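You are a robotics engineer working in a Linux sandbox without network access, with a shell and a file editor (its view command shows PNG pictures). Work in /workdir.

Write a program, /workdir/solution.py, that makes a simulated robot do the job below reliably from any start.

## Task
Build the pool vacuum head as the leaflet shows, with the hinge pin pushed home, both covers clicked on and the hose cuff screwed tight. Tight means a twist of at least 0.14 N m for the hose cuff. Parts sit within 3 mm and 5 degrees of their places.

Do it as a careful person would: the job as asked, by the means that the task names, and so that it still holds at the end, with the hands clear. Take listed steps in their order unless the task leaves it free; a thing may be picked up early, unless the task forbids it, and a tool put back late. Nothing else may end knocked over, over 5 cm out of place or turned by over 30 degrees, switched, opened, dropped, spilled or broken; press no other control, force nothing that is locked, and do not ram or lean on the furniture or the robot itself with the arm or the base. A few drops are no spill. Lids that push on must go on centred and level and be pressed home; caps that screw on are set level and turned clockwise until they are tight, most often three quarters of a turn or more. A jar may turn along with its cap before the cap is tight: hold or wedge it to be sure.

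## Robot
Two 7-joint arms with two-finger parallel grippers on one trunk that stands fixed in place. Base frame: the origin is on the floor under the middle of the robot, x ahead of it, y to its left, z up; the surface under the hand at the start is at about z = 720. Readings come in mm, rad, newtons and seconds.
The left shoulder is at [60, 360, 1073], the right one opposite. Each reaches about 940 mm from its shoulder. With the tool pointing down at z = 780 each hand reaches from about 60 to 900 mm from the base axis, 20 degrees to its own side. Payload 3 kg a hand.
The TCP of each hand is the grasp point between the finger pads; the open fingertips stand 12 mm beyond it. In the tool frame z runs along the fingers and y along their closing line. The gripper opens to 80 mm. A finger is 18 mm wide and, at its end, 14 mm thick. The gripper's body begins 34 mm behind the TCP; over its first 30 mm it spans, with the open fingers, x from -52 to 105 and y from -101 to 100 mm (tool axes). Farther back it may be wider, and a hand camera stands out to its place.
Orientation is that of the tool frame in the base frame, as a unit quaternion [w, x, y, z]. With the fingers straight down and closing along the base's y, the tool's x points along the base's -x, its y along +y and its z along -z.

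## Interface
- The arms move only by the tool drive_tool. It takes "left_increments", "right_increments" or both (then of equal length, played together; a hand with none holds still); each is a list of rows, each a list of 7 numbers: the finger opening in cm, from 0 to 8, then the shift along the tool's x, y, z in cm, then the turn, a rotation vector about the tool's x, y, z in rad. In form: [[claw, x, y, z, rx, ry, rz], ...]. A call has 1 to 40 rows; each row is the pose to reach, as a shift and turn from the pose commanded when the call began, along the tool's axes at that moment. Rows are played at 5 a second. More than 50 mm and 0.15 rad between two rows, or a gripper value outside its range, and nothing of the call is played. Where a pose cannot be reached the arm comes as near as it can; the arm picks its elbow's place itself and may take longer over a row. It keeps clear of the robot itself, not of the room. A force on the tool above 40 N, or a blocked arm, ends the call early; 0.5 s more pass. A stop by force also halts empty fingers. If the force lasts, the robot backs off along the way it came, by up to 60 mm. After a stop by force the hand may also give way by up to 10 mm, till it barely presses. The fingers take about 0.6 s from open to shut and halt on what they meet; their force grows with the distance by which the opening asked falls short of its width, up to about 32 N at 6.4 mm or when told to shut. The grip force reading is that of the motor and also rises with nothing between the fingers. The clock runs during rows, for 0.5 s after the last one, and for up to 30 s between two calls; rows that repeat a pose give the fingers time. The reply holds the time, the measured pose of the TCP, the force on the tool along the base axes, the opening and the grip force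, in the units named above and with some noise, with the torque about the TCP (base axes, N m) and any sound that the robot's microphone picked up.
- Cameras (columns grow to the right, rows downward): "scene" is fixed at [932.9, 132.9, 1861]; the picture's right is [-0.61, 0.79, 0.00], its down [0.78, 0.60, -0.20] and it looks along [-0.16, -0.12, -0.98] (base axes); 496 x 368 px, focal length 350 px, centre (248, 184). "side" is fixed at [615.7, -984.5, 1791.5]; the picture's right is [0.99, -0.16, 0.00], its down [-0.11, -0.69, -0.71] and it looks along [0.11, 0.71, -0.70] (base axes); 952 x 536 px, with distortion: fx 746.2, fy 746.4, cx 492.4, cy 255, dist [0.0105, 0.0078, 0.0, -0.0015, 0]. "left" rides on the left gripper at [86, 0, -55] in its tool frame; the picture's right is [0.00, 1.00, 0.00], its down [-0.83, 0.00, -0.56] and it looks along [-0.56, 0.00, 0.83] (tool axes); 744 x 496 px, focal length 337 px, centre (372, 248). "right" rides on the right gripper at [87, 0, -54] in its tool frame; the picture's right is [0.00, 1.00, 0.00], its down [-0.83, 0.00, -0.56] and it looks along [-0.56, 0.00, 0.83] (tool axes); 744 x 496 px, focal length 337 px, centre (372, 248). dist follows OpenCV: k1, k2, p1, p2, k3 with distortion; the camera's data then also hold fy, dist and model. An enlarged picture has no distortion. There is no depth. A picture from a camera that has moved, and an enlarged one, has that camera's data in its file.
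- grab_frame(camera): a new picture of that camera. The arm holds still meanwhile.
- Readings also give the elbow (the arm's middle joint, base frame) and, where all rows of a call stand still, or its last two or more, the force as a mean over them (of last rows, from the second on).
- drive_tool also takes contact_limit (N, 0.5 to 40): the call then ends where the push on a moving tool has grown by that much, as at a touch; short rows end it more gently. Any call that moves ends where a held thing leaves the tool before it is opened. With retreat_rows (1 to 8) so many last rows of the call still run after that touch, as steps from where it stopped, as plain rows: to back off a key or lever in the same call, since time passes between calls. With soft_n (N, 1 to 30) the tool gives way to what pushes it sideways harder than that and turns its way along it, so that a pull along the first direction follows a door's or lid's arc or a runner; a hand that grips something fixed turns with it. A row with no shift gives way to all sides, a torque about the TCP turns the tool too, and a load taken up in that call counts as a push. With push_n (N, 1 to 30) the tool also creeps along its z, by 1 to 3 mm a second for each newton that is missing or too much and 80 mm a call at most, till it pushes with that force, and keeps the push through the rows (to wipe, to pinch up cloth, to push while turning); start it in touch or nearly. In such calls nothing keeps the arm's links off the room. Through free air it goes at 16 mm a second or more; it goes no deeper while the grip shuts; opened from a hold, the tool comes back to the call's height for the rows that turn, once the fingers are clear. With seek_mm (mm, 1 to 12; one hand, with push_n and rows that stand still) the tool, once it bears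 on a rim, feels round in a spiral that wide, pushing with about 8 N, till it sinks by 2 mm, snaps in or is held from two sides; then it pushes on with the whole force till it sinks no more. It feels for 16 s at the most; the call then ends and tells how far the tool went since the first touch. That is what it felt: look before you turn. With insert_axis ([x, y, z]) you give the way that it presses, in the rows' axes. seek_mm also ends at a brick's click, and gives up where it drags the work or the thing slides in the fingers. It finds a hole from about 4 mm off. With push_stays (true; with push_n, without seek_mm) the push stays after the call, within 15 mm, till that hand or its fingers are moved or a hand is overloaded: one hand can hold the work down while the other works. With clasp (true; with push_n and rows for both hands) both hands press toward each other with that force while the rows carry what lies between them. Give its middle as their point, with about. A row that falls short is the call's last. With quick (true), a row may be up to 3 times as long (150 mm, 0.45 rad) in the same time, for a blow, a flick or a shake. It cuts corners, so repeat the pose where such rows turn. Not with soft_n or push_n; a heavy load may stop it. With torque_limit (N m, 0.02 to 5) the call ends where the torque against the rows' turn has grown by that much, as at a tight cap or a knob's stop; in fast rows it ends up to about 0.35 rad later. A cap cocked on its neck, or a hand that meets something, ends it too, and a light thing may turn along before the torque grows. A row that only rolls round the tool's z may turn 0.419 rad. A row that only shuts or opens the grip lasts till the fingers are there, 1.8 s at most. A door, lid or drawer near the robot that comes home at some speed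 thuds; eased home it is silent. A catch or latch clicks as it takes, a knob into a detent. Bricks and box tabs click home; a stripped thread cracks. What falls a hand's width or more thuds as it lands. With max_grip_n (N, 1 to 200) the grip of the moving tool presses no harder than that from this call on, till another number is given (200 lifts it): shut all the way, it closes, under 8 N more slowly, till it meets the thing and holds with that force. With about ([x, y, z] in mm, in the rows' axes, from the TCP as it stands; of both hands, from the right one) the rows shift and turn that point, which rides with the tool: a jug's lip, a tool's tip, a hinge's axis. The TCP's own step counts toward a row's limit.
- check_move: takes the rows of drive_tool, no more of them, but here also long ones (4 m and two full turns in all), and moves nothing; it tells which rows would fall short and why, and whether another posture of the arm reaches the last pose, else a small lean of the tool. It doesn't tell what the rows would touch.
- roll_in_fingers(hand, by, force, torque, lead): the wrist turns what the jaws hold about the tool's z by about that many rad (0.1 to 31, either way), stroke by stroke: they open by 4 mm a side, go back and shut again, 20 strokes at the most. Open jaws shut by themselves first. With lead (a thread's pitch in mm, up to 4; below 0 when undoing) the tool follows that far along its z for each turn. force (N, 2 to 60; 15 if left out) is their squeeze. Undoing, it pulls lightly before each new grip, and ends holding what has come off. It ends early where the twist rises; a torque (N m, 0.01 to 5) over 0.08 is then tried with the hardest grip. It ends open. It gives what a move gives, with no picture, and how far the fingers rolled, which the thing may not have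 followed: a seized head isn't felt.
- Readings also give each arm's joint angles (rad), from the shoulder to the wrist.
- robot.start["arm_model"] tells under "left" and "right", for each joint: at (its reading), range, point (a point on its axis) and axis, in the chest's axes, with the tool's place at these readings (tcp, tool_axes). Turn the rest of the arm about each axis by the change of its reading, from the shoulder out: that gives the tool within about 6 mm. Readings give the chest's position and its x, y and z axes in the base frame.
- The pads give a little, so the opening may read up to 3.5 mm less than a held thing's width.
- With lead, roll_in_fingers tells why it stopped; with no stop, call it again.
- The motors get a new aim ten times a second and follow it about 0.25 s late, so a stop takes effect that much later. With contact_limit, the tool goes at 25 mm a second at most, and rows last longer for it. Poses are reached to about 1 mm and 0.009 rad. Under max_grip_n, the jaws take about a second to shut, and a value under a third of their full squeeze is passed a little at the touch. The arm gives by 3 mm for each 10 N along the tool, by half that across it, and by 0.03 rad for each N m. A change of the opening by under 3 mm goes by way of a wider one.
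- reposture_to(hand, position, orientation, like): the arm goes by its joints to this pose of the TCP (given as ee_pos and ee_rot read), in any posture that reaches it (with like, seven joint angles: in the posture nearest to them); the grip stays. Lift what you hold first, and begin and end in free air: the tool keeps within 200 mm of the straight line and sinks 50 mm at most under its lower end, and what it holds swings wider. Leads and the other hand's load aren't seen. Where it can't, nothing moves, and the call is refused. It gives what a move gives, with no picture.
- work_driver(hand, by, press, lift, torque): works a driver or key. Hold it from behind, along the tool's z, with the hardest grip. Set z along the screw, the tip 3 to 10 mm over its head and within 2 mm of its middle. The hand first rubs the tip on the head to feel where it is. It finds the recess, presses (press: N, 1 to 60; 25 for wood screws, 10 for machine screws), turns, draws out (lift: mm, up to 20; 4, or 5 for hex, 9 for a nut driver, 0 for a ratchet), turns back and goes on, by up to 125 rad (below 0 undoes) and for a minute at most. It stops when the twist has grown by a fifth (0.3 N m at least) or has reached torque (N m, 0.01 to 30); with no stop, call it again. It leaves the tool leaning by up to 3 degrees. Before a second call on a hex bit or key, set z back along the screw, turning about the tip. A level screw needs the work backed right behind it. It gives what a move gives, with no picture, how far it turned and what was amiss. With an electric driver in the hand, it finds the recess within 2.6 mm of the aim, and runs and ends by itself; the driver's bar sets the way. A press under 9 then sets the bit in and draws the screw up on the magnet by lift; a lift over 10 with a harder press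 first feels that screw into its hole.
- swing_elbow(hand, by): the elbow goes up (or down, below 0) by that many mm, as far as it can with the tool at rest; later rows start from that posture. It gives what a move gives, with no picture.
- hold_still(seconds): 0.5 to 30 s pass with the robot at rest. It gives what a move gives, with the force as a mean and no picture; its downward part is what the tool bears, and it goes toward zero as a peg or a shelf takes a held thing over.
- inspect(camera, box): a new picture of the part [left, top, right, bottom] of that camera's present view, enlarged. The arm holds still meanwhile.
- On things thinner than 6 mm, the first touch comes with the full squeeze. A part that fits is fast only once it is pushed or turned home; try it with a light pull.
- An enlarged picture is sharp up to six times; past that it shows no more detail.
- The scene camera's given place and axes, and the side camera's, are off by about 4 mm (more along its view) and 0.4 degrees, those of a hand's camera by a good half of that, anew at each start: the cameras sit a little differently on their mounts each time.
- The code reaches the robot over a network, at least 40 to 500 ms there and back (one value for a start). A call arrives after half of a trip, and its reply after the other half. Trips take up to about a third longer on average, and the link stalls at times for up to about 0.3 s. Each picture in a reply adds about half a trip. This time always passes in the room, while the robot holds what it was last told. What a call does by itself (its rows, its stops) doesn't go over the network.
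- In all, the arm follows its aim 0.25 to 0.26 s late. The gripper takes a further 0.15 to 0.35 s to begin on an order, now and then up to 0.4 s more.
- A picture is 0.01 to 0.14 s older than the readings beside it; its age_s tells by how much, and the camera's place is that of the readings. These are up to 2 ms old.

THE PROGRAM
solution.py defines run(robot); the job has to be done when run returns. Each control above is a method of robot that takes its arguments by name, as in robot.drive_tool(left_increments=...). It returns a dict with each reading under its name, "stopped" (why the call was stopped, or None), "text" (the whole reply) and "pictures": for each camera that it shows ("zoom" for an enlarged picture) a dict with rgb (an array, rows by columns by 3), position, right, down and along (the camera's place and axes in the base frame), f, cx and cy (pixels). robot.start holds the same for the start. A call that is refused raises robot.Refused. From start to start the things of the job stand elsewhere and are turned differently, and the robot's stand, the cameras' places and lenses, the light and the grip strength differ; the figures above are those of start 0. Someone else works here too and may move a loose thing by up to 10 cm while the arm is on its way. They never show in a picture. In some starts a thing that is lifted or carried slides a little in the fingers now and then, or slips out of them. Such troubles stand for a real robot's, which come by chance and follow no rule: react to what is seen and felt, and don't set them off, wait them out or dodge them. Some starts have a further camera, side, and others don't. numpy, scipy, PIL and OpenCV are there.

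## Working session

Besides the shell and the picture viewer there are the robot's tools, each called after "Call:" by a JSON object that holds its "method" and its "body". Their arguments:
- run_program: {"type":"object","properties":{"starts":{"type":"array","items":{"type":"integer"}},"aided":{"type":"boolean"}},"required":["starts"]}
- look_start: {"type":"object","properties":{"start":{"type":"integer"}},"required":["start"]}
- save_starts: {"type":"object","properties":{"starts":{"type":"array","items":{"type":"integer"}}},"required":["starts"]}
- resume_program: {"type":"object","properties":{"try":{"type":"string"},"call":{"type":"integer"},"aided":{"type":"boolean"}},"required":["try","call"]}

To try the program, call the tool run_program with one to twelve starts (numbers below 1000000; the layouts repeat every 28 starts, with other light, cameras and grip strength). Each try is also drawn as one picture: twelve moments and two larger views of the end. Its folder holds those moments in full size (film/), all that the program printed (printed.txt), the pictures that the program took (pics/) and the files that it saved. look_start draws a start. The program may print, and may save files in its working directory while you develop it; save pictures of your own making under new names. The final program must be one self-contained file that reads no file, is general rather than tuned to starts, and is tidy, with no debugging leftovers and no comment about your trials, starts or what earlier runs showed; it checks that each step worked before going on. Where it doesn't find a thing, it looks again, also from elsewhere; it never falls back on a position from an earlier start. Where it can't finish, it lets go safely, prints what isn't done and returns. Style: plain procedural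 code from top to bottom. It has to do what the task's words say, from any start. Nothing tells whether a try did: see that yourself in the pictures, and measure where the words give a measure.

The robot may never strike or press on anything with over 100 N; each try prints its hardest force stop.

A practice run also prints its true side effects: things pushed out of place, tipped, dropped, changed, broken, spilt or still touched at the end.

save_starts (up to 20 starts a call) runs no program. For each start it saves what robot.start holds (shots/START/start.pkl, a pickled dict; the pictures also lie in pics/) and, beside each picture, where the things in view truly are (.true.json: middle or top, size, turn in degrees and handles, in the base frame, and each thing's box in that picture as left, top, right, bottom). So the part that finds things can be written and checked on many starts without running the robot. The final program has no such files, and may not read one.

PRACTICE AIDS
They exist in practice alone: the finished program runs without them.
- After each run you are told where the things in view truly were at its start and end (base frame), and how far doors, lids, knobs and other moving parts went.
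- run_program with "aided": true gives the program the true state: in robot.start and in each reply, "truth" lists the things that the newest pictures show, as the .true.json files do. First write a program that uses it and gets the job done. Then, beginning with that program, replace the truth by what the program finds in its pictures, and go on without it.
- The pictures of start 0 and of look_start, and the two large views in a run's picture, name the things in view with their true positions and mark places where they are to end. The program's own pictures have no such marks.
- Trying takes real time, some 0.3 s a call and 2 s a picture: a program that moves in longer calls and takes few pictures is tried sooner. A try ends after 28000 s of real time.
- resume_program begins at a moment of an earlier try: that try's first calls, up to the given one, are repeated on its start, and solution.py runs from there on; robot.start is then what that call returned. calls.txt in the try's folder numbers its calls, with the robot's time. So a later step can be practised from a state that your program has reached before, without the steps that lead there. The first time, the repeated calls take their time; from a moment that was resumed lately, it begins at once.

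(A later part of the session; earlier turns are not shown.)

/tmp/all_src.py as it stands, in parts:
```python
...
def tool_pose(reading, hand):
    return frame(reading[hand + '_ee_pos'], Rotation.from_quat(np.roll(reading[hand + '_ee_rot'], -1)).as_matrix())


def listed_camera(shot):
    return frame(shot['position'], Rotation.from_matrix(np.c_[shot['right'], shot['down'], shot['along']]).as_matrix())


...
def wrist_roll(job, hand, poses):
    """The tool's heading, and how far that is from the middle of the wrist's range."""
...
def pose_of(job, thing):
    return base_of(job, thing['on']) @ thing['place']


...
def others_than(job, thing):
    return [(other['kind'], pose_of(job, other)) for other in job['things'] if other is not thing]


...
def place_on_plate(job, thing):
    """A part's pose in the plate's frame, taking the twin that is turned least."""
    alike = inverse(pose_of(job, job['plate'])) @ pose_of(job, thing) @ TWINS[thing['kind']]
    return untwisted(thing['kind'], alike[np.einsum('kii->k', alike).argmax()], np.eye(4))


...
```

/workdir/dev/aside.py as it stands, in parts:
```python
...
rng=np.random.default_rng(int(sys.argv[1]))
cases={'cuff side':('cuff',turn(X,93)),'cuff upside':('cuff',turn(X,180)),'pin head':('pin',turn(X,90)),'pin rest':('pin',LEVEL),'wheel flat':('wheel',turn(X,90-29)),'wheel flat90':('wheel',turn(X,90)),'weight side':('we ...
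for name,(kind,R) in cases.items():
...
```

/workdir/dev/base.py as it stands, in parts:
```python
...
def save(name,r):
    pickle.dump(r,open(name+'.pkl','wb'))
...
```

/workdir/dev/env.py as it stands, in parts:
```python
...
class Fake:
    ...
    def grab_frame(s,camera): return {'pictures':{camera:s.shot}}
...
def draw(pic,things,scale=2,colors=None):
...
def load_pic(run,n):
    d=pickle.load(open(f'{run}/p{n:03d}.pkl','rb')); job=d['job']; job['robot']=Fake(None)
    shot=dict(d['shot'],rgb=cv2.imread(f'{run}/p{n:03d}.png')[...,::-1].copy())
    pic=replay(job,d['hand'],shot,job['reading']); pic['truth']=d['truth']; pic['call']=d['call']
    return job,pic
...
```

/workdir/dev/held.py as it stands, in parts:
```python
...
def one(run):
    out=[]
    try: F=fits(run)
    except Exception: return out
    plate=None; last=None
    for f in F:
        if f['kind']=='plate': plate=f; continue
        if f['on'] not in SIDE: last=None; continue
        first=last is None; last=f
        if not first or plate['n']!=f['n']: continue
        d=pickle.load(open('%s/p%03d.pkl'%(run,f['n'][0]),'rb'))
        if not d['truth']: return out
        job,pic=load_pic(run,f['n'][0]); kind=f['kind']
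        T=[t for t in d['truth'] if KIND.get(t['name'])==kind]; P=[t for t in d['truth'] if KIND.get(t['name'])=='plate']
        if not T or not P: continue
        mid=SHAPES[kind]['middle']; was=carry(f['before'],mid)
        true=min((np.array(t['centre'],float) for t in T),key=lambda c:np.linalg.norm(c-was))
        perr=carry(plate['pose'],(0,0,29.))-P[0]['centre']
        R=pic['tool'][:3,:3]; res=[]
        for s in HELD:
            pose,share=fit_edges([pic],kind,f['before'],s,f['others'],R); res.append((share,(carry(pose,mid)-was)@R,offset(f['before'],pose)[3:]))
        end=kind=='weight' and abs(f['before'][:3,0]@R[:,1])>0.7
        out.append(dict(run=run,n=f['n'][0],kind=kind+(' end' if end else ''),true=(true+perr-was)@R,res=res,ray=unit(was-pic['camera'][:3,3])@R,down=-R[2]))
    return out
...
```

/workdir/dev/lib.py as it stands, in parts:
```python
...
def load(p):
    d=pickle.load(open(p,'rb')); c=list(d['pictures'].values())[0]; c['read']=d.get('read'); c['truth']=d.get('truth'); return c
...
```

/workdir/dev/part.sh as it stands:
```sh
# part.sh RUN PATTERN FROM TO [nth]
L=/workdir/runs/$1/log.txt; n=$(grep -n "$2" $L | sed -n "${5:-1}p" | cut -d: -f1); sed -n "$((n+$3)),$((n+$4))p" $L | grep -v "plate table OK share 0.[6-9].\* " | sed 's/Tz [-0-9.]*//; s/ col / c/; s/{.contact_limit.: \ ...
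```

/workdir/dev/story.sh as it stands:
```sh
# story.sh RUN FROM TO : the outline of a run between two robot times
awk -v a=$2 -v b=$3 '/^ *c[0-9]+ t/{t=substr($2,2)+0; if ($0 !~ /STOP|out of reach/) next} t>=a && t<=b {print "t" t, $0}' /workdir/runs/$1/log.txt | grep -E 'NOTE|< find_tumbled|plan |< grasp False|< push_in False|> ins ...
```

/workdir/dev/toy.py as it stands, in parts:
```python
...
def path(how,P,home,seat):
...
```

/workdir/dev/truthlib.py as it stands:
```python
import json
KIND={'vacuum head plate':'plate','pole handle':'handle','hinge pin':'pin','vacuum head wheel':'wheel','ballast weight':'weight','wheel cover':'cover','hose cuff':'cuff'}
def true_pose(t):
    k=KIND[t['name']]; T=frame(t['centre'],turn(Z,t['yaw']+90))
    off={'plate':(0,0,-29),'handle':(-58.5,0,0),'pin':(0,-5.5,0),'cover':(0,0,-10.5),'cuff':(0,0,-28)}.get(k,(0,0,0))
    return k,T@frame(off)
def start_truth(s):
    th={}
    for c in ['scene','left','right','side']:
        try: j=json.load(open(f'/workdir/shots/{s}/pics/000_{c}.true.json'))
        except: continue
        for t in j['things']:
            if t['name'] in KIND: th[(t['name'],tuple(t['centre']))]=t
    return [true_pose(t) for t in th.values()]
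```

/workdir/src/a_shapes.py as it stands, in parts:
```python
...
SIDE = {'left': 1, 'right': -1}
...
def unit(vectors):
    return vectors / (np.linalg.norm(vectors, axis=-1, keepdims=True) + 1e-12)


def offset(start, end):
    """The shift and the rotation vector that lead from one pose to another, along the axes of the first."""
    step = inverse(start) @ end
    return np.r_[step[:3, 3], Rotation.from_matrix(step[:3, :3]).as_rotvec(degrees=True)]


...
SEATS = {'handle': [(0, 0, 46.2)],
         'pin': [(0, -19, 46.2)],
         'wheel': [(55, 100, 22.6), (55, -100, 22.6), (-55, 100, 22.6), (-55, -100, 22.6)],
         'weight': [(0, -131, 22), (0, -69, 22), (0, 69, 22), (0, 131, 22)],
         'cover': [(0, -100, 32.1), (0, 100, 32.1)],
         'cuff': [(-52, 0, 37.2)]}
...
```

```bash
cd /workdir && cat dev/pushes.py; W=150 sh dev/part.sh 041_start2071 "> install ('weight', (0, -131, 22), 0" 1 60 | grep -v "^[<>] " | sed 's/ STOP.*/ STOP/' | head -34
```

```text
import glob,re,sys,collections
C=collections.defaultdict(collections.Counter)
for f in sorted(sum([glob.glob('/workdir/runs/%s*/log.txt'%a) for a in sys.argv[1:]],[])):
    kind=None
    for l in open(f):
        if m:=re.search(r'plan (\w+) .*grip \[(.*?)\]',l):
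            kind=m.group(1); g=[float(v) for v in m.group(2).split()]
            if kind=='weight': kind+=' end' if abs(g[5])>60 else ' side'
        if '> put_in' in l: n=0
        if '> push_in' in l: n+=1
        if '< put_in' in l: C[kind][(n,'ok' if 'True' in l else 'FAIL')]+=1
for k,c in C.items(): print(k,sorted(c.items()))
plan weight [681.2 260.4 728.8] left cost 5.5 grip [  1.   0. -11.   0.  -5.   0.]
c189 t353 r 14 [448.3, -419.3, 1002.5] gap 70.2 F [-0.5, 0.1, 0.3]    
c190 t356 l 12 [679.0, 261.0, 827.5] gap 33.4 F [-0.1, -0.4, -0.1]    
p[66] weight table OK share 0.81* c1.00 moved [-0.1 -2.4 -0.   0.  -0.  -0.3]  
c192 t358 l 4 [682.0, 264.0, 756.6] gap 33.4 F [0.0, 0.2, -0.9]    
p[67] weight table OK share 0.95* c1.00 moved [ 0.7 -0.3 -0.  -0.  -0.  -0.2]  
c194 t360 l 3 [680.7, 264.5, 757.4] gap 33.4 F [0.6, 0.5, 0.7]    
c195 t361 l 3 [681.0, 264.9, 739.1] gap 33.4 F [-0.3, 0.0, 0.1]  L5  
c196 t363 l 4 [681.0, 264.9, 739.1] gap 19.8 F [-0.2, 0.4, 0.6]    
c197 t365 l 5 [681.5, 262.7, 757.5] gap 19.8 F [-0.1, -0.4, -2.1]    
c198 t369 l 17 [663.6, -138.1, 784.1] gap 19.8 F [-0.3, 0.4, -1.9]    
p[68] weight left OK share 0.82* c0.99 moved [ 0.1  0.6 -0.1 -0.  -0.  -0.2]  
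c200 t371 l 3 [664.8, -136.3, 759.9] gap 19.8 F [0.7, -1.3, -1.2]  L4  
p[69] weight left OK share 0.86* c0.99 moved [ 0.1  0.7 -0.  -0.  -0.1 -0. ]  
c202 t373 l 3 [664.6, -136.3, 760.6] gap 19.8 F [0.3, -1.2, -1.8]  L4  
c203 t374 l 5 [664.5, -136.4, 759.0] gap 19.8 F [-1.1, 0.7, -0.6]  L4 STOP
p[70] weight left OK share 0.85* c0.99 moved [ 0.1  0.7 -0.  -0.  -0.  -0. ]  
c205 t376 l 3 [664.7, -136.2, 759.8] gap 19.8 F [-0.1, 0.1, -0.7]    
p[71] weight left OK share 0.88* c0.99 moved [ 0.2  0.7  0.1 -0.   0.1  0. ]  
c207 t378 l 3 [664.6, -136.3, 761.5] gap 19.8 F [-0.3, 0.0, -2.0]  L4  
c208 t379 l 5 [665.3, -136.7, 759.2] gap 19.8 F [-0.8, -0.9, -1.1]  L4 STOP
p[72] weight left OK share 0.84* c0.99 moved [ 0.2  0.8  0.1 -0.   0.1  0. ]  
c210 t381 l 3 [664.7, -135.6, 760.7] gap 19.8 F [1.3, -0.4, -1.4]    
p[73] weight left OK share 0.86* c0.99 moved [ 0.   0.7  0.  -0.1 -0.1  0.2]  
c212 t382 l 3 [664.7, -135.6, 761.2] gap 19.8 F [-0.2, 0.5, -1.7]  L4  
c213 t383 l 5 [664.7, -135.2, 759.1] gap 19.8 F [0.1, 0.4, -0.8]  L4 STOP
p[74] weight left OK share 0.87* c0.98 moved [ 0.1  0.7 -0.  -0.1 -0.1  0. ]  
c215 t385 l 3 [663.6, -135.4, 761.6] gap 19.8 F [0.2, 0.9, -2.2]    
p[75] weight left OK share 0.86* c0.99 moved [ 0.2  0.7  0.1 -0.1  0.1  0.1]  
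c217 t387 l 3 [664.9, -138.5, 760.9] gap 19.8 F [-0.4, 0.5, -0.5]  L4  
p[76] weight left OK share 0.86* c0.99 moved [ 0.1  0.8  0.  -0.  -0.1 -0.1]  
c219 t389 l 3 [665.1, -138.3, 761.4] gap 19.8 F [0.5, -0.2, -1.5]  L4  
c220 t390 l 5 [665.3, -138.4, 759.1] gap 19.8 F [-0.2, -0.2, 0.4]  L4 STOP
```

```bash
cd /workdir && cat > /tmp/t3.py <<'E'
exec(open('/workdir/dev/env.py').read())
ims=[]
for run,n in (('041_start2071',70),('041_start2071',124),('041_start2071',100)):
    job,pic=load_pic('/workdir/runs/'+run,n)
    th=[{'kind':t['kind'],'pose':pose_of(job,t),'others':others_than(job,t),'c':(0,255,0) if t['kind']=='plate' else (255,0,0)} for t in job['things'] if t['kind']=='plate' or t['on'] in SIDE]
    w=[t for t in job['things'] if t['on'] in SIDE]
    if w: print(n,offset(np.eye(4),place_on_plate(job,w[0])), offset(np.eye(4),w[0]['place']), 'mount',offset(job['listed mount'][pic['hand']],job['mount'][pic['hand']]))
    ims.append(draw(pic,th,2)[440:992,500:980])
Image.fromarray(np.hstack(ims)).save('/workdir/m0.png')
E
python /tmp/t3.py; grep -n "plan weight\|put_in [TF]" runs/041_start2071/log.txt | sed 's/^\([0-9]*\): */\1 /' | sed -n '/plan weight/,$p' | head -18 | cut -c1-110
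```

```text
70 [   0.26 -130.7    29.02   -0.16   -0.14    0.01] [  -0.42    0.75   10.41    0.03 -175.16   -0.05] mount [ 3.34  0.1   2.03 -0.2  -0.2   0.09]
124 [  0.85 -68.39  29.18   0.13  -0.19   0.02] [   0.39    0.27   10.82  127.29 -127.02    0.23] mount [ 3.34  0.1   2.03 -0.2  -0.2   0.09]
324 plan weight [681.2 260.4 728.8] left cost 5.5 grip [  1.   0. -11.   0.  -5.   0.]
409 < put_in False
453 plan weight [677.1 250.7 728.5] left cost 5.9 grip [  1.   0. -11.   0.  -5.   0.]
496 plan weight [642.7 321.7 728.8] left cost 6.4 grip [  1.   0. -11.   0.  -5.   0.]
525 < put_in True
536 plan weight [676.6 448.6 728.8] left cost 5.7 grip [  0.   0. -11.   0.   0. -90.]
547 < put_in False
588 plan weight [661.5 385.5 728.8] left cost 6.6 grip [  0.   0. -11.   0.   0. -90.]
685 < put_in False
731 plan weight [661.5 371.5 728.2] left cost 6.6 grip [  0.   0. -11.   0.   0. -90.]
744 < put_in False
787 plan weight [662.5 240.3 728. ] left cost 9.7 grip [ -0.    1.  -11.    3.9   3.9 -89.9]
816 < put_in True
827 plan weight [703.3 206.7 728.5] left cost 3.6 grip [  0.   0. -11.   0.   0.   0.]
852 < put_in True
863 plan weight [678.3 450.3 727.2] left cost 4.9 grip [  0.   0. -11.   0.   0.   0.]
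894 < put_in True
948 < put_in True
```

View /workdir/m0.png

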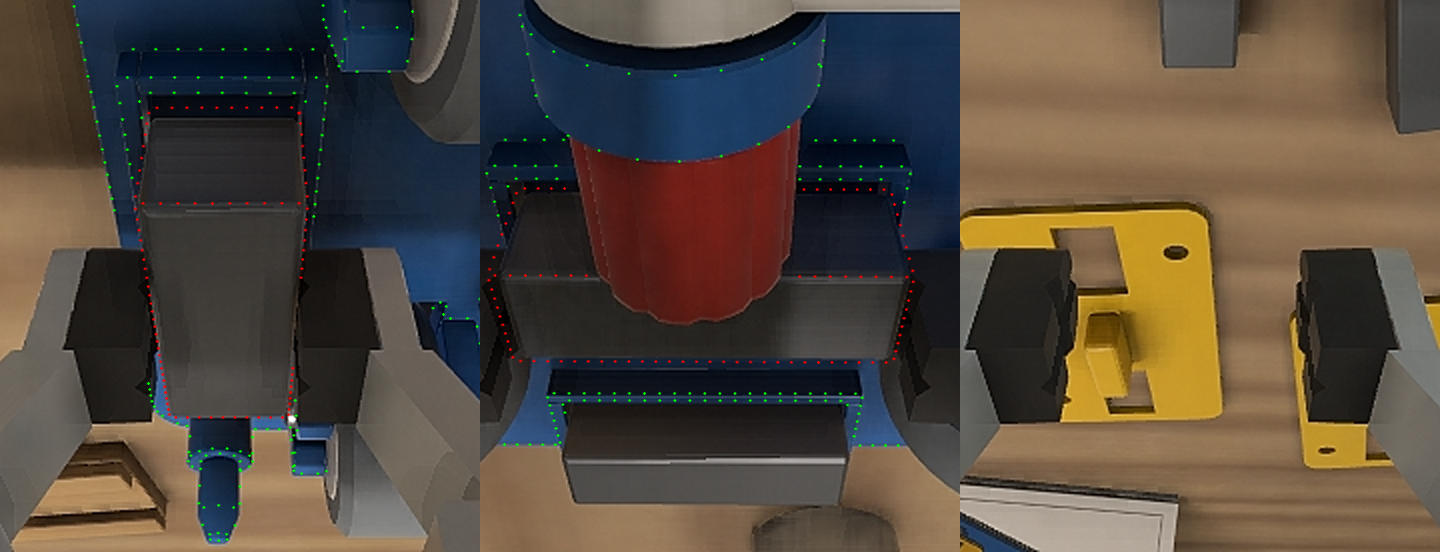

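```bash
cd /workdir && grep -i "calibrate" runs/041_start2071/log.txt | cut -c1-200; cat > dev/tables.py <<'E'
import sys,glob,pickle,re,os,numpy as np
for run in sorted(sum((glob.glob('/workdir/runs/%s_start*'%r) for r in sys.argv[1:]),[])):
    t=[]; zs={'left':[],'right':[]}
    for f in sorted(glob.glob(run+'/p*.pkl')):
        d=pickle.load(open(f,'rb')); j=d['job']
        if not t or abs(j['table']-t[-1])>1e-6: t.append(j['table'])
        h=[x for x in j['things'] if x['on']==d['hand'] and x['kind']!='plate']
        if h: zs[d['hand']].append(j['plate']['place'][2,3]-j['table'])
    n={}; kind=None
    for l in open(run+'/log.txt'):
        if m:=re.search(r'plan (\w+) ',l): kind=m.group(1)
        if '< push_in False' in l: n[kind]=n.get(kind,0)+1
    print(os.path.basename(run)[-4:],'table',np.round(np.array(t[1:])-720,1),'plate-table L %.1f R %.1f'%(np.median(zs['left']),np.median(zs['right'])),n)
E
python dev/tables.py 036 037 041
```

```text
> calibrate left
< calibrate (True, np.float64(0.85), np.float64(719.8832503672242), [[3.34, 0.1, 2.03, -0.2, -0.2, 0.09], [0.0, 0.0, 0.0, 0.0, 0.0, 0.0]])
> calibrate right
< calibrate (True, np.float64(0.81), np.float64(720.9670542753216), [[3.34, 0.1, 2.03, -0.2, -0.2, 0.09], [-1.7, -0.02, -4.76, 0.0, 0.07, -0.06]])
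2027 table [-0.2 -0.1] plate-table L 0.1 R -0.0 {}
2028 table [-0.2  0.1] plate-table L -0.3 R 0.3 {}
2029 table [0.  0.1] plate-table L -0.0 R 0.2 {}
2030 table [0.1 0.3] plate-table L 0.2 R 0.1 {'pin': 1, 'cuff': 1}
2031 table [-0.3  0.1] plate-table L 0.1 R 0.2 {'weight': 2}
2032 table [-0.4  0.3] plate-table L -0.3 R 0.1 {'cuff': 1}
2033 table [-0.4 -0.1] plate-table L 0.0 R 0.0 {}
2034 table [0.6 0. ] plate-table L 0.4 R 0.2 {'pin': 1}
2035 table [-0.4  0.9] plate-table L -0.8 R -0.3 {'weight': 9, 'cuff': 1}
2036 table [0.5 0.1] plate-table L 0.4 R 0.2 {}
2037 table [-0.2  0.2] plate-table L 0.2 R 0.0 {}
2038 table [0.  0.3] plate-table L -0.0 R -0.0 {'pin': 4}
2039 table [-0.3  0.7] plate-table L -0.5 R 0.0 {'pin': 1, 'weight': 2, 'cuff': 1}
2040 table [-0.1  0.5] plate-table L -0.2 R 0.0 {}
2041 table [0.1 0.3] plate-table L 0.2 R 0.1 {'handle': 1, 'wheel': 1, 'weight': 4, 'cover': 1}
2042 table [ 0.1 -0.3] plate-table L 0.6 R 0.2 {}
2043 table [-0.9 -0.2] plate-table L -0.1 R 0.2 {'pin': 1}
2044 table [0.1 0. ] plate-table L 0.2 R 0.2 {'cuff': 1}
2045 table [0.3 0.7] plate-table L 0.0 R 0.2 {'weight': 1, 'cuff': 2}
2046 table [ 0.1 -0.1] plate-table L 0.3 R 0.1 {}
2047 table [ 0.  -0.1] plate-table L 0.4 R 0.1 {'weight': 1}
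2048 table [-0.1 -0. ] plate-table L 0.1 R 0.1 {}
2049 table [-0.1  0.5] plate-table L -0.3 R -0.1 {'weight': 12}
2050 table [0.4 0.2] plate-table L 0.2 R 0.0 {}
2063 table [-0.  0.] plate-table L 0.1 R -0.0 {'weight': 3}
2064 table [-0.3  0.1] plate-table L -0.2 R -0.0 {}
2065 table [-0.3 -0.1] plate-table L 0.1 R 0.1 {'weight': 1}
2066 table [-0.3  0.6] plate-table L -0.4 R 0.3 {'weight': 1}
2067 table [ 0.2 -0. ] plate-table L 0.4 R 0.1 {'weight': 3}
2068 table [-0.3  0. ] plate-table L 0.1 R 0.0 {'pin': 1}
2069 table [-0.5 -0.1] plate-table L -0.1 R 0.1 {'weight': 5}
2070 table [-0.3 -0.1] plate-table L 0.2 R 0.2 {'weight': 1}
2071 table [-0.1  1. ] plate-table L -0.6 R 0.0 {'pin': 1, 'wheel': 2, 'weight': 12}
2072 table [0.6 0.6] plate-table L 0.5 R 0.0 {'handle': 1, 'weight': 2, 'cuff': 1}
2073 table [0.5 0.1] plate-table L 0.6 R 0.2 {'weight': 1}
2074 table [-0.1 -0.2] plate-table L 0.4 R 0.2 {'handle': 1, 'weight': 2, 'cover': 1}
```

```bash
cd /workdir && cat > dev/window.py <<'E'
exec(open('/workdir/dev/env.py').read())
import re
rows=[]
for run in sorted(sum((glob.glob('/workdir/runs/%s_start*'%r) for r in sys.argv[1:]),[])):
    kind=None; inp=False; first=None
    for l in open(run+'/log.txt'):
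        if m:=re.search(r'plan (\w+) .*grip \[(.*?)\]',l):
            kind=m.group(1); g=[float(v) for v in m.group(2).split()]; label=kind+((' end' if abs(g[5])>60 else ' side') if kind=='weight' else ''); k=0
        if '> push_in' in l: inp=True; pn=None
        if inp and (m:=re.match(r' *p\[(\d+)\]',l)): pn=int(m.group(1))
        if '< push_in' in l:
            inp=False
            if pn and kind in('weight','cuff'):
                d=pickle.load(open(run+'/p%03d.pkl'%pn,'rb')); j=d['job']; w=[t for t in j['things'] if t['on']==d['hand']]
                if not w: continue
                p=place_on_plate(j,w[0]); seat=min(SEATS[kind],key=lambda s:np.linalg.norm(p[:2,3]-s[:2]))
                e=(p[:3,3]-seat); Rt=j['plate']['place'][:3,:3].T@j['tool'][d['hand']][:3,:3]
                ex=unit(Rt[:2,0])@e[:2]; ey=unit(Rt[:2,1])@e[:2]
                rows.append((label,int(run[-4:]),k,'True' in l,ex,ey,e[2],offset(np.eye(4),p)[5],j['plate']['place'][2,3]-j['table'])); k+=1
pickle.dump(rows,open('/tmp/window.pkl','wb'))
im=np.full((460,1380,3),255,np.uint8)
for c,lab in enumerate(('weight side','weight end','cuff')):
    o=np.array([230+460*c,230]); cv2.putText(im,lab+' (right: tool x, up: tool y; grid 1 mm)',(o[0]-220,14),0,.45,(0,0,0),1)
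    for g in range(-3,4): cv2.line(im,(o[0]+70*g,20),(o[0]+70*g,440),(200,200,200),1+(g==0)); cv2.line(im,(o[0]-210,230+70*g),(o[0]+210,230+70*g),(200,200,200),1+(g==0))
    for r in rows:
        if r[0]==lab: cv2.circle(im,tuple((o+70*np.array([r[4],-r[5]])).astype(int).tolist()),4,(0,160,0) if r[3] else (255,0,0),-1 if r[1] not in (2035,2049,2071) else 1)
    f=np.array([r[4:] for r in rows if r[0]==lab and not r[3]]); s=np.array([r[4:] for r in rows if r[0]==lab and r[3]])
    print(lab,'ok',len(s),s.mean(0),s.std(0),'fail',len(f),f.mean(0),f.std(0))
Image.fromarray(im).save('/workdir/m0.png')
E
python dev/window.py 036 037 041
```

```text
weight side ok 106 [-0.12  0.05  2.9   0.03  0.12] [0.68 0.55 1.03 0.16 0.43] fail 16 [-0.03 -0.34  6.14 -0.04 -0.16] [0.88 1.1  0.61 0.12 0.59]
weight end ok 42 [-0.05  0.12  3.27  0.01  0.07] [1.02 1.21 1.28 0.15 0.37] fail 46 [ 0.87  0.06  6.38  0.02 -0.27] [1.04 1.64 0.83 0.18 0.44]
cuff ok 36 [ 0.19  0.05  0.71  0.   -0.04] [0.51 0.43 0.28 0.   0.2 ] fail 8 [-0.31 -1.05  4.79  0.   -0.16] [0.46 0.48 0.22 0.   0.31]
```

View /workdir/m0.png

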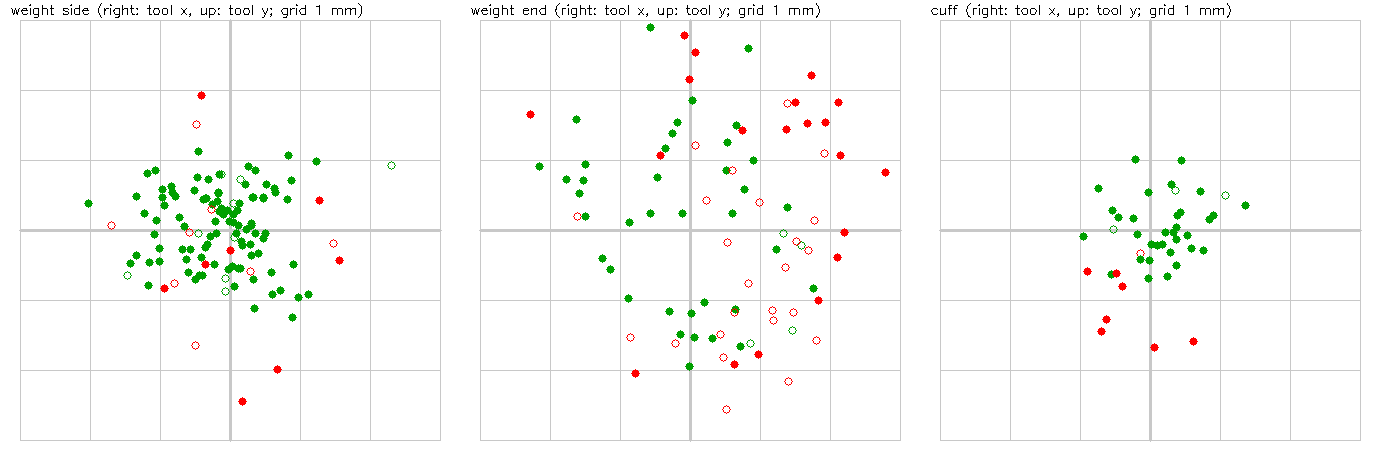

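```bash
cd /workdir && python - <<'E'
import pickle,numpy as np
rows=pickle.load(open('/tmp/window.pkl','rb'))
print(' | '.join('%d %s %.1f %.1f'%(r[1],'ok' if r[3] else 'NO',r[4],r[5]) for r in rows if r[0]=='weight end' and r[2]==0))
E
W=150 sh dev/part.sh 041_start2071 "> install ('weight', (0, -69, 22), 3" 12 42 | grep -v "^[<>] " | sed 's/ STOP.*/ STOP/' | head -20; grep "p\[12[0-6]\] plate" runs/041_start2071/log.txt | sed 's/^ *//' | cut -c1-120
```

```text
2027 ok 0.7 -1.7 | 2027 ok 0.2 -1.0 | 2028 ok -1.1 -0.6 | 2029 ok -1.5 0.9 | 2030 ok -1.6 0.5 | 2031 NO -0.8 -2.1 | 2032 ok -1.2 -0.4 | 2033 ok -0.1 0.2 | 2034 ok -0.9 0.1 | 2035 NO 1.2 -1.1 | 2035 NO -0.3 -4.0 | 2036 ok 0.8 2.6 | 2036 ok -0.2 1.4 | 2037 ok 0.9 1.0 | 2037 ok 0.5 0.9 | 2038 ok 0.1 -1.5 | 2039 NO -2.3 1.6 | 2040 ok -0.6 0.2 | 2041 NO 2.1 1.8 | 2042 ok -1.5 0.7 | 2043 ok -0.5 0.7 | 2044 ok -1.8 0.7 | 2045 ok -1.6 1.6 | 2046 ok 0.6 -1.1 | 2047 NO 0.1 2.5 | 2048 ok -0.9 -1.0 | 2049 ok 1.6 -0.2 | 2049 NO 1.4 -0.5 | 2049 NO 0.6 -1.2 | 2049 ok 0.9 -1.6 | 2050 ok -2.2 0.9 | 2063 NO 1.0 -1.8 | 2064 ok 0.3 -1.5 | 2065 ok -0.0 -2.0 | 2065 NO 0.6 -1.9 | 2066 NO -0.0 2.1 | 2067 NO 1.9 1.5 | 2068 ok -0.2 1.5 | 2069 NO -0.1 2.8 | 2070 ok 1.2 -0.3 | 2071 NO 0.1 1.2 | 2071 ok 1.3 -0.1 | 2072 NO 1.8 -1.0 | 2073 ok -0.6 2.9 | 2073 ok 1.4 0.3 | 2074 NO 1.5 1.8
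c336 t612 l 5 [660.5, 385.5, 757.4] gap 55.7 F [0.3, 0.2, -2.1]    
c337 t616 l 19 [660.2, -73.0, 780.5] gap 55.7 F [0.2, -0.4, -1.2]    
p[119] weight left OK share 0.76/0.88* c0.95 moved [ 0.2  0.1  1.9 -0.1  0.1 -0.1]  
c339 t618 l 3 [667.7, -75.6, 763.3] gap 55.7 F [0.7, 0.3, -0.7]  L4  
p[120] weight left OK share 0.71/0.66/0.82* c0.92 moved [-0.3  3.3 -3.3  0.3  0.1 -0. ]  
c341 t620 l 3 [666.3, -75.6, 762.0] gap 55.7 F [0.8, 0.1, -1.0]  L4  
p[121] weight left OK share 0.69/0.72/0.80* c0.91 moved [-0.3  3.3 -3.2  0.6 -0.1  0. ]  
c343 t622 l 3 [666.3, -75.6, 762.5] gap 55.7 F [-0.7, 0.0, -1.8]  L4  
c344 t624 l 5 [666.1, -76.4, 760.2] gap 55.7 F [0.6, 0.1, -1.7]  L4 STOP
p[122] weight left OK share 0.58/0.64/0.82* c0.87 moved [-0.7  2.1 -2.5 -0.3  0.1  0.1]  
c346 t626 l 3 [666.2, -75.4, 762.5] gap 55.7 F [0.1, -0.3, -1.5]    
p[123] weight left OK share 0.63/0.70/0.82* c0.92 moved [-0.3  3.3 -3.3  0.3  0.1  0. ]  
c348 t628 l 3 [666.0, -75.3, 761.6] gap 55.7 F [-0.3, 0.6, -2.2]  L4  
c349 t629 l 5 [666.3, -76.1, 760.0] gap 55.7 F [-0.4, -0.2, -0.5]  L4 STOP
p[124] weight left OK share 0.66/0.67/0.82* c0.86 moved [-0.3  3.2 -3.3  0.2  0.1  0.1]  
c351 t631 l 3 [666.8, -74.6, 761.5] gap 55.7 F [0.1, -0.1, -1.7]    
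p[120] plate table OK share 0.90* col 1.00 moved [ 0.1 -0.3 -0.1  0.   0.  -0. ]  
p[121] plate table OK share 0.88* col 1.00 moved [-0.2  0.2 -0.1  0.   0.   0. ]  
p[122] plate table OK share 0.89* col 0.98 moved [ 0.5 -0.5 -0.  -0.   0.  -0. ]  
p[123] plate table OK share 0.87* col 0.97 moved [-0.1 -0.1 -0.1 -0.   0.   0. ]  
p[124] plate table OK share 0.87* col 0.98 moved [ 0.  -0.2  0.  -0.   0.  -0. ]  
p[125] plate table OK share 0.87* col 0.97 moved [-0.1 -0.   0.  -0.   0.   0. ]  
p[126] plate table OK share 0.87* col 0.97 moved [ 0.2 -0.1  0.  -0.   0.  -0. ]  
```

```bash
cd /workdir && for r in 036_start2035 041_start2069 041_start2073; do echo == $r; awk '/plan weight .*(-| )(8[0-9]\.[0-9]|90\. ?)\]/{f=1; n++} f&&/> put_in/{g=1} g{print} /< push_in/{if(g){f=0;g=0; if(n>=1)exit}}' runs/$r/log.txt | sed 's/^ *//; s/{.contact_limit.: \([0-9]*\)}/L\1/; s/ STOP.*/ STOP/; s/share .* moved/moved/; s/Tz [-0-9.]*//' | grep -v "^[<>]" | cut -c1-110; done
```

```text
== 036_start2035
c199 t418 l 5 [601.3, 311.9, 754.7] gap 55.5 F [-0.3, 0.7, -1.2]    
c200 t422 l 18 [663.9, -110.3, 781.1] gap 55.5 F [0.5, -0.1, -0.2]    
p[65] plate table OK moved [-0.7  2.2 -0.5  0.1 -0.  -0.1]  
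p[65] weight left OK moved [-0.5 -0.1  1.9  0.3  0.1 -0.1]  
c202 t425 l 3 [667.4, -104.7, 759.4] gap 55.5 F [0.0, 0.4, -1.7]  L4  
p[66] plate table OK moved [ 0.2 -0.  -0.1  0.   0.   0.1]  
p[66] weight left OK moved [-0.8 -0.4 -0.8 -0.   0.  -0. ]  
c204 t427 l 3 [667.9, -105.7, 760.0] gap 55.5 F [-0.4, 1.3, -1.9]  L4  
p[67] plate table OK moved [-0.1 -0.  -0.1 -0.  -0.  -0. ]  
p[67] weight left OK moved [-0.8 -0.3 -0.9  0.   0.  -0. ]  
c206 t429 l 3 [666.5, -105.6, 760.4] gap 55.5 F [0.8, -0.2, -2.0]  L4  
c207 t431 l 5 [667.2, -105.9, 758.7] gap 55.5 F [0.4, 0.0, -1.8]  L4 STOP
p[68] plate table OK moved [-0.4  0.2 -0.1 -0.   0.  -0.1]  
p[68] weight left OK moved [-0.8 -0.3 -0.7  0.  -0.   0. ]  
== 041_start2069
c197 t396 l 5 [649.6, 306.9, 753.1] gap 55.6 F [0.3, -0.4, -2.3]    
c198 t400 l 17 [648.4, -80.8, 783.1] gap 55.6 F [0.7, 0.7, -1.7]    
p[65] plate table OK moved [-0.7  0.1 -0.1  0.  -0.   0.3]  
p[65] weight left OK moved [ 0.5  1.6 -0.5 -3.6 -0.  -0.1]  
c200 t403 l 3 [649.6, -79.0, 763.9] gap 55.6 F [0.2, -0.2, -1.4]  L4  
p[66] plate table OK moved [ 0.3  0.1 -0.1  0.  -0.  -0.2]  
p[66] weight left OK moved [ 0.8  0.3  0.2 -0.  -0.   0. ]  
c202 t405 l 3 [649.7, -81.2, 762.0] gap 55.6 F [-0.3, 0.9, -1.7]  L4  
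p[67] plate table OK moved [ 0.  -0.2 -0.  -0.  -0.   0. ]  
p[67] weight left OK moved [ 0.7  0.3  0.3  0.  -0.1  0.1]  
c204 t406 l 3 [648.9, -80.9, 761.2] gap 55.6 F [-0.2, 0.8, -0.9]  L4  
c205 t408 l 5 [649.9, -81.9, 759.0] gap 55.6 F [-0.2, -0.1, -0.1]  L4 STOP
p[68] plate table OK moved [ 0.2 -0.  -0.1 -0.  -0.  -0.1]  
p[68] weight left OK moved [ 0.8  0.2  0.3  0.  -0.1  0. ]  
== 041_start2073
c244 t558 l 5 [676.7, 317.3, 754.3] gap 55.8 F [0.6, 0.3, -1.5]    
c245 t562 l 17 [659.0, -80.2, 781.4] gap 55.8 F [-0.1, 0.7, -1.5]    
p[84] plate table OK moved [ 0.1 -1.7  0.1  0.  -0.   0.2]  
p[84] weight left OK moved [ 0.6 -0.  -2.2  0.4  0.1 -0.1]  
c247 t566 l 3 [659.7, -82.8, 764.1] gap 55.8 F [-0.7, 0.2, -2.0]  L4  
p[85] plate table OK moved [ 0.5 -0.   0.1 -0.  -0.  -0.1]  
p[85] weight left OK moved [ 0.   0.1  0.1  0.1  0.  -0.1]  
c249 t568 l 3 [660.4, -83.3, 763.9] gap 55.8 F [-0.9, 0.2, -1.9]  L4  
c250 t570 l 5 [660.9, -83.8, 760.9] gap 55.8 F [0.1, -0.1, -0.4]  L4 STOP
p[86] plate table OK moved [-0.1  0.3  0.  -0.  -0.  -0. ]  
p[86] weight left OK moved [ 0.1  0.   0.1  0.1  0.  -0. ]  
```

```bash
cd /workdir && cat > /tmp/t4.py <<'E'
exec(open('/workdir/dev/env.py').read())
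for run,ns in (('036_start2035',range(66,73)),('041_start2069',range(66,71)),('041_start2073',range(85,87))):
    for n in ns:
        d=pickle.load(open('/workdir/runs/%s/p%03d.pkl'%(run,n),'rb')); j=d['job']; w=[t for t in j['things'] if t['on']==d['hand']][0]; h=d['hand']
        o=offset(np.eye(4),place_on_plate(j,w))
        print(run[-4:],n,'place',o.round(1),'tool',j['tool'][h][:3,3].round(1),'read',j['reading'][h+'_ee_pos'],'aim',j['aim'][h][:3,3].round(1))
E
python /tmp/t4.py
```

```text
2035 66 place [ -1.3 -67.4  30.7  -0.3  -0.1  -0.2] tool [ 665.7 -104.4  759.3] read [667.4, -104.7, 759.4] aim [ 667.3 -105.3  759.5]
2035 67 place [ -0.6 -68.   30.7   0.1  -0.2  -0.3] tool [ 666.1 -105.5  760. ] read [667.9, -105.7, 760.0] aim [ 667.4 -106.1  760.1]
2035 68 place [ -1.1 -67.8  29.2   0.1  -0.1  -0.3] tool [ 665.5 -105.4  758.5] read [667.2, -105.9, 758.7] aim [ 667.2 -105.9  758.7]
2035 69 place [ -0.6 -68.2  31.3  -0.2   0.2   0.3] tool [ 665.5 -105.5  760.4] read [667.6, -105.9, 760.2] aim [ 667.1 -106.   760.3]
2035 70 place [ -1.5 -68.6  29.9  -0.2   0.2   0.3] tool [ 665.  -106.3  759. ] read [666.8, -106.5, 759.2] aim [ 666.8 -106.5  759.2]
2035 71 place [ -2.8 -67.3  31.3   0.1  -0.2  -0.2] tool [ 663.2 -105.2  760.4] read [665.2, -105.6, 760.4] aim [ 665.9 -106.1  760.4]
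2035 72 place [ -2.2 -67.6  30.2   0.1  -0.1  -0.2] tool [ 663.8 -105.3  759.3] read [665.6, -105.6, 759.1] aim [ 665.6 -105.6  759.1]
2069 66 place [  2.1 -67.2  33.2  -0.1   0.3   0.3] tool [651.1 -78.2 764. ] read [649.6, -79.0, 763.9] aim [649.2 -79.4 762.8]
2069 67 place [  2.2 -68.8  31.5   0.   -0.3   0.2] tool [651.1 -80.8 762.3] read [649.7, -81.2, 762.0] aim [649.3 -81.  761.9]
2069 68 place [  2.8 -69.1  28.2  -0.1  -0.2  -0.2] tool [651.6 -81.3 759. ] read [649.9, -81.9, 759.0] aim [649.9 -81.9 759. ]
2069 69 place [  1.4 -68.4  30.2  -0.   -0.2  -0.2] tool [650.5 -80.5 760.9] read [649.0, -81.1, 760.5] aim [648.9 -81.  761. ]
2069 70 place [  1.4 -68.2  27.4   0.   -0.2   0.3] tool [650.4 -80.4 758.3] read [648.6, -81.3, 758.0] aim [648.6 -81.3 758. ]
2073 85 place [  2.  -69.1  30.4  -0.2   0.1  -0.2] tool [661.6 -83.1 764.4] read [659.7, -82.8, 764.1] aim [659.7 -82.9 764.6]
2073 86 place [  2.9 -69.5  27.2   0.1  -0.3   0.3] tool [662.9 -83.6 761.2] read [660.9, -83.8, 760.9] aim [660.9 -83.8 760.9]
```

```bash
cd /workdir && cat > /tmp/t5.py <<'E'
exec(open('/workdir/dev/env.py').read())
for run in ('036_start2035','041_start2069','041_start2073'):
  R={'left':[],'right':[]}
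  for f in sorted(glob.glob('/workdir/runs/%s/p*.pkl'%run)):
    d=pickle.load(open(f,'rb')); j=d['job']; h=d['hand']; rd=tool_pose(j['reading'],h); t=j['tool'][h]
    yaw=wrist_roll(j,h,rd)[0]
    R[h].append((yaw,*offset(rd,t),j['reading'][h+'_finger_gap']))
  for h in R:
    a=np.array(R[h])
    for lo in range(-225,180,45):
        s=a[(a[:,0]>=lo+22)&(a[:,0]<lo+67)]
        if len(s)>1 and (h=='left' or run.endswith('35')): print(run[-4:],h,'yaw',lo+45,len(s),'mean',s[:,1:7].mean(0).round(2),'sd',s[:,1:7].std(0).round(2))
E
python /tmp/t5.py
```

```text
2035 left yaw -90 29 mean [ 0.48 -1.87  0.05 -0.01 -0.05  0.01] sd [0.15 0.16 0.16 0.05 0.04 0.06]
2035 left yaw -45 3 mean [ 0.44 -0.75 -0.16  0.03 -0.02 -0.02] sd [0.06 0.16 0.3  0.04 0.04 0.04]
2035 left yaw 0 37 mean [-0.08 -0.17  0.02 -0.02 -0.03 -0.01] sd [0.19 0.23 0.21 0.05 0.05 0.07]
2035 left yaw 45 7 mean [-0.78  0.08  0.07 -0.06  0.01  0.02] sd [0.11 0.22 0.12 0.04 0.05 0.05]
2035 right yaw -45 4 mean [-0.07 -0.14 -0.28  0.01  0.    0.01] sd [0.24 0.04 0.27 0.04 0.03 0.05]
2035 right yaw 0 36 mean [ 0.16 -0.21 -0.11  0.02 -0.02  0.04] sd [0.21 0.19 0.2  0.03 0.05 0.04]
2035 right yaw 45 8 mean [ 0.49 -0.01 -0.23  0.01 -0.02  0.03] sd [0.27 0.32 0.24 0.02 0.04 0.03]
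2035 right yaw 90 18 mean [ 0.71  0.29 -0.08 -0.02 -0.02  0.04] sd [0.1  0.16 0.14 0.04 0.05 0.05]
2035 right yaw 180 2 mean [ 0.49  0.62 -0.22 -0.01 -0.1   0.1 ] sd [0.2  0.   0.06 0.   0.   0.  ]
2069 left yaw -90 20 mean [ 0.74  1.49 -0.1  -0.05 -0.    0.02] sd [0.15 0.14 0.18 0.05 0.03 0.05]
2069 left yaw -45 6 mean [ 0.31  0.59 -0.18 -0.05 -0.02 -0.01] sd [0.12 0.19 0.35 0.02 0.01 0.03]
2069 left yaw 0 34 mean [ 0.32  0.21 -0.07 -0.02 -0.01 -0.02] sd [0.18 0.18 0.17 0.05 0.04 0.04]
2069 left yaw 45 6 mean [ 0.79 -0.13 -0.08 -0.    0.01 -0.03] sd [0.11 0.15 0.12 0.02 0.02 0.04]
2073 left yaw -90 8 mean [-0.05  1.92 -0.26  0.07 -0.08  0.05] sd [0.28 0.11 0.17 0.15 0.04 0.06]
2073 left yaw -45 11 mean [-0.15  0.52 -0.33 -0.01 -0.05  0.04] sd [0.22 0.34 0.3  0.04 0.04 0.04]
2073 left yaw 0 39 mean [ 0.26 -0.19 -0.24  0.02 -0.03  0.08] sd [0.2  0.14 0.31 0.05 0.05 0.05]
2073 left yaw 45 4 mean [ 1.09 -0.4  -0.23  0.01 -0.05  0.13] sd [0.07 0.03 0.22 0.03 0.02 0.02]
```

```bash
cd /workdir && cat > /tmp/t6.py <<'E'
exec(open('/workdir/dev/env.py').read())
import re
for run in sorted(glob.glob('/workdir/runs/040_*'))+sorted(glob.glob('/workdir/runs/038_*'))[:5]:
  R={'left':[],'right':[]}; hand={}
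  for f in sorted(glob.glob(run+'/p*.pkl'))[:140]:
    d=pickle.load(open(f,'rb')); j=d['job']; h=d['hand']; hand[int(f[-7:-4])]=h if j['begun'] else None
    R[h].append((tool_pose(j['reading'],h),listed_camera(d['shot'])))
  E={'left':[],'right':[]}
  for l in open(run+'/log.txt'):
    if m:=re.match(r' *p\[(\d+)\] (plate|weight|cover|cuff) table OK.*true_err \[(.*?)\]',l):
        if hand.get(int(m.group(1))): E[hand[int(m.group(1))]].append([float(v) for v in m.group(3).split()])
  for h in R:
    A=np.vstack([np.c_[t[:3,:3],np.eye(3)] for t,c in R[h]]); b=np.concatenate([c[:3,3]-t[:3,3] for t,c in R[h]])
    x=np.linalg.lstsq(A,b,rcond=None)[0]; x0=np.linalg.lstsq(A[:,:3],b,rcond=None)[0]
    print(run[-9:],h[0],'mount',x[:3],'world offset',x[3:],'resid %.2f (rigid %.2f)'%((A@x-b).std(),(A[:,:3]@x0-b).std()),'mean true_err',np.mean(E[h],0) if E[h] else '')
E
python /tmp/t6.py
```

```text
start2053 l mount [ 85.64   0.05 -54.45] world offset [-1.   -0.32  0.45] resid 0.16 (rigid 0.35) mean true_err [-1.22 -0.29  0.  ]
start2053 r mount [ 85.67   0.03 -54.31] world offset [ 0.39 -0.13  0.77] resid 0.18 (rigid 0.25) mean true_err [ 0.31 -0.13  0.06]
start2054 l mount [ 85.71  -0.   -54.37] world offset [ 1.07 -0.64  0.6 ] resid 0.18 (rigid 0.50) mean true_err [ 0.69 -0.56  0.04]
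start2054 r mount [ 85.63  -0.11 -54.34] world offset [-0.29  0.41  0.85] resid 0.19 (rigid 0.27) mean true_err [-0.3   0.15  0.17]
8_start12 l mount [ 85.68   0.06 -54.35] world offset [-0.44 -0.9   0.51] resid 0.19 (rigid 0.35) mean true_err [-0.08 -0.09  0.18]
8_start12 r mount [ 85.62   0.02 -54.23] world offset [0.26 0.13 0.87] resid 0.18 (rigid 0.22) mean true_err [0.44 0.49 0.35]
8_start16 l mount [ 85.56  -0.01 -54.03] world offset [1.01 0.45 0.9 ] resid 0.16 (rigid 0.43) mean true_err [0.47 0.38 0.32]
8_start16 r mount [ 85.66  -0.   -54.57] world offset [-0.36  0.1   0.56] resid 0.17 (rigid 0.23) mean true_err [-0.6   0.23  0.32]
8_start19 l mount [ 85.57  -0.01 -54.17] world offset [-1.    0.61  0.76] resid 0.18 (rigid 0.51) mean true_err [-1.21  1.78  0.29]
8_start19 r mount [ 85.6   -0.02 -54.63] world offset [ 0.09 -0.38  0.49] resid 0.19 (rigid 0.25) mean true_err [-0.07 -0.04  0.08]
8_start22 l mount [ 85.61  -0.02 -54.2 ] world offset [-1.04 -0.68  0.72] resid 0.19 (rigid 0.45) mean true_err [-0.21 -1.01  0.24]
8_start22 r mount [ 85.58  -0.03 -54.54] world offset [0.36 0.06 0.69] resid 0.19 (rigid 0.24) mean true_err [ 0.71 -0.04  0.3 ]
8_start24 l mount [ 85.64  -0.01 -54.55] world offset [0.65 0.7  0.29] resid 0.17 (rigid 0.35) mean true_err [0.91 0.82 0.02]
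8_start24 r mount [ 85.58  -0.01 -54.53] world offset [-0.4  -0.07  0.55] resid 0.19 (rigid 0.24) mean true_err [-0.22 -0.05  0.08]
```

```bash
cd /workdir && cat > /tmp/t7.py <<'E'
exec(open('/workdir/dev/env.py').read())
res=[]
for run in sorted(glob.glob('/workdir/runs/041_*')):
  R={'left':[],'right':[]}
  for f in sorted(glob.glob(run+'/p*.pkl')):
    d=pickle.load(open(f,'rb')); j=d['job']; h=d['hand']
    if j['reading'].get(h+'_ee_pos') is not None: R[h].append((tool_pose(j['reading'],h),listed_camera(d['shot']),bool(j['reading'].get('stopped'))))
  for h in R:
    A=np.vstack([np.c_[t[:3,:3],np.eye(3)] for t,c,s in R[h]]); b=np.concatenate([c[:3,3]-t[:3,3] for t,c,s in R[h]])
    x=np.linalg.lstsq(A,b,rcond=None)[0]; r=(A@x-b).reshape(-1,3)
    M=Rotation.from_matrix([t[:3,:3].T@c[:3,:3] for t,c,s in R[h]]); a=(M.mean().inv()*M).as_rotvec(degrees=True)
    res+=[(s,np.linalg.norm(v),np.linalg.norm(w)) for (t,c,s),v,w in zip(R[h],r,a)]
res=np.array(res)
for s in (0,1): print('stopped',s,(res[:,0]==s).sum(),'mm',np.percentile(res[res[:,0]==s,1],[50,90,99,100]),'deg',np.percentile(res[res[:,0]==s,2],[50,90,99,100]))
E
python /tmp/t7.py; cat > solution.py <<'E'
def run(robot):
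    for _ in range(3):
        r = robot.grab_frame(camera='left')
        print({k: v for k, v in r.items() if k not in ('pictures', 'text')}, {k: v for k, v in r['pictures']['left'].items() if k != 'rgb'})
E
```

```text
stopped 0 1488 mm [0.27 0.44 0.66 0.9 ] deg [0.08 0.13 0.19 0.43]
stopped 1 82 mm [0.25 0.41 0.53 0.57] deg [0.08 0.12 0.17 0.17]
```

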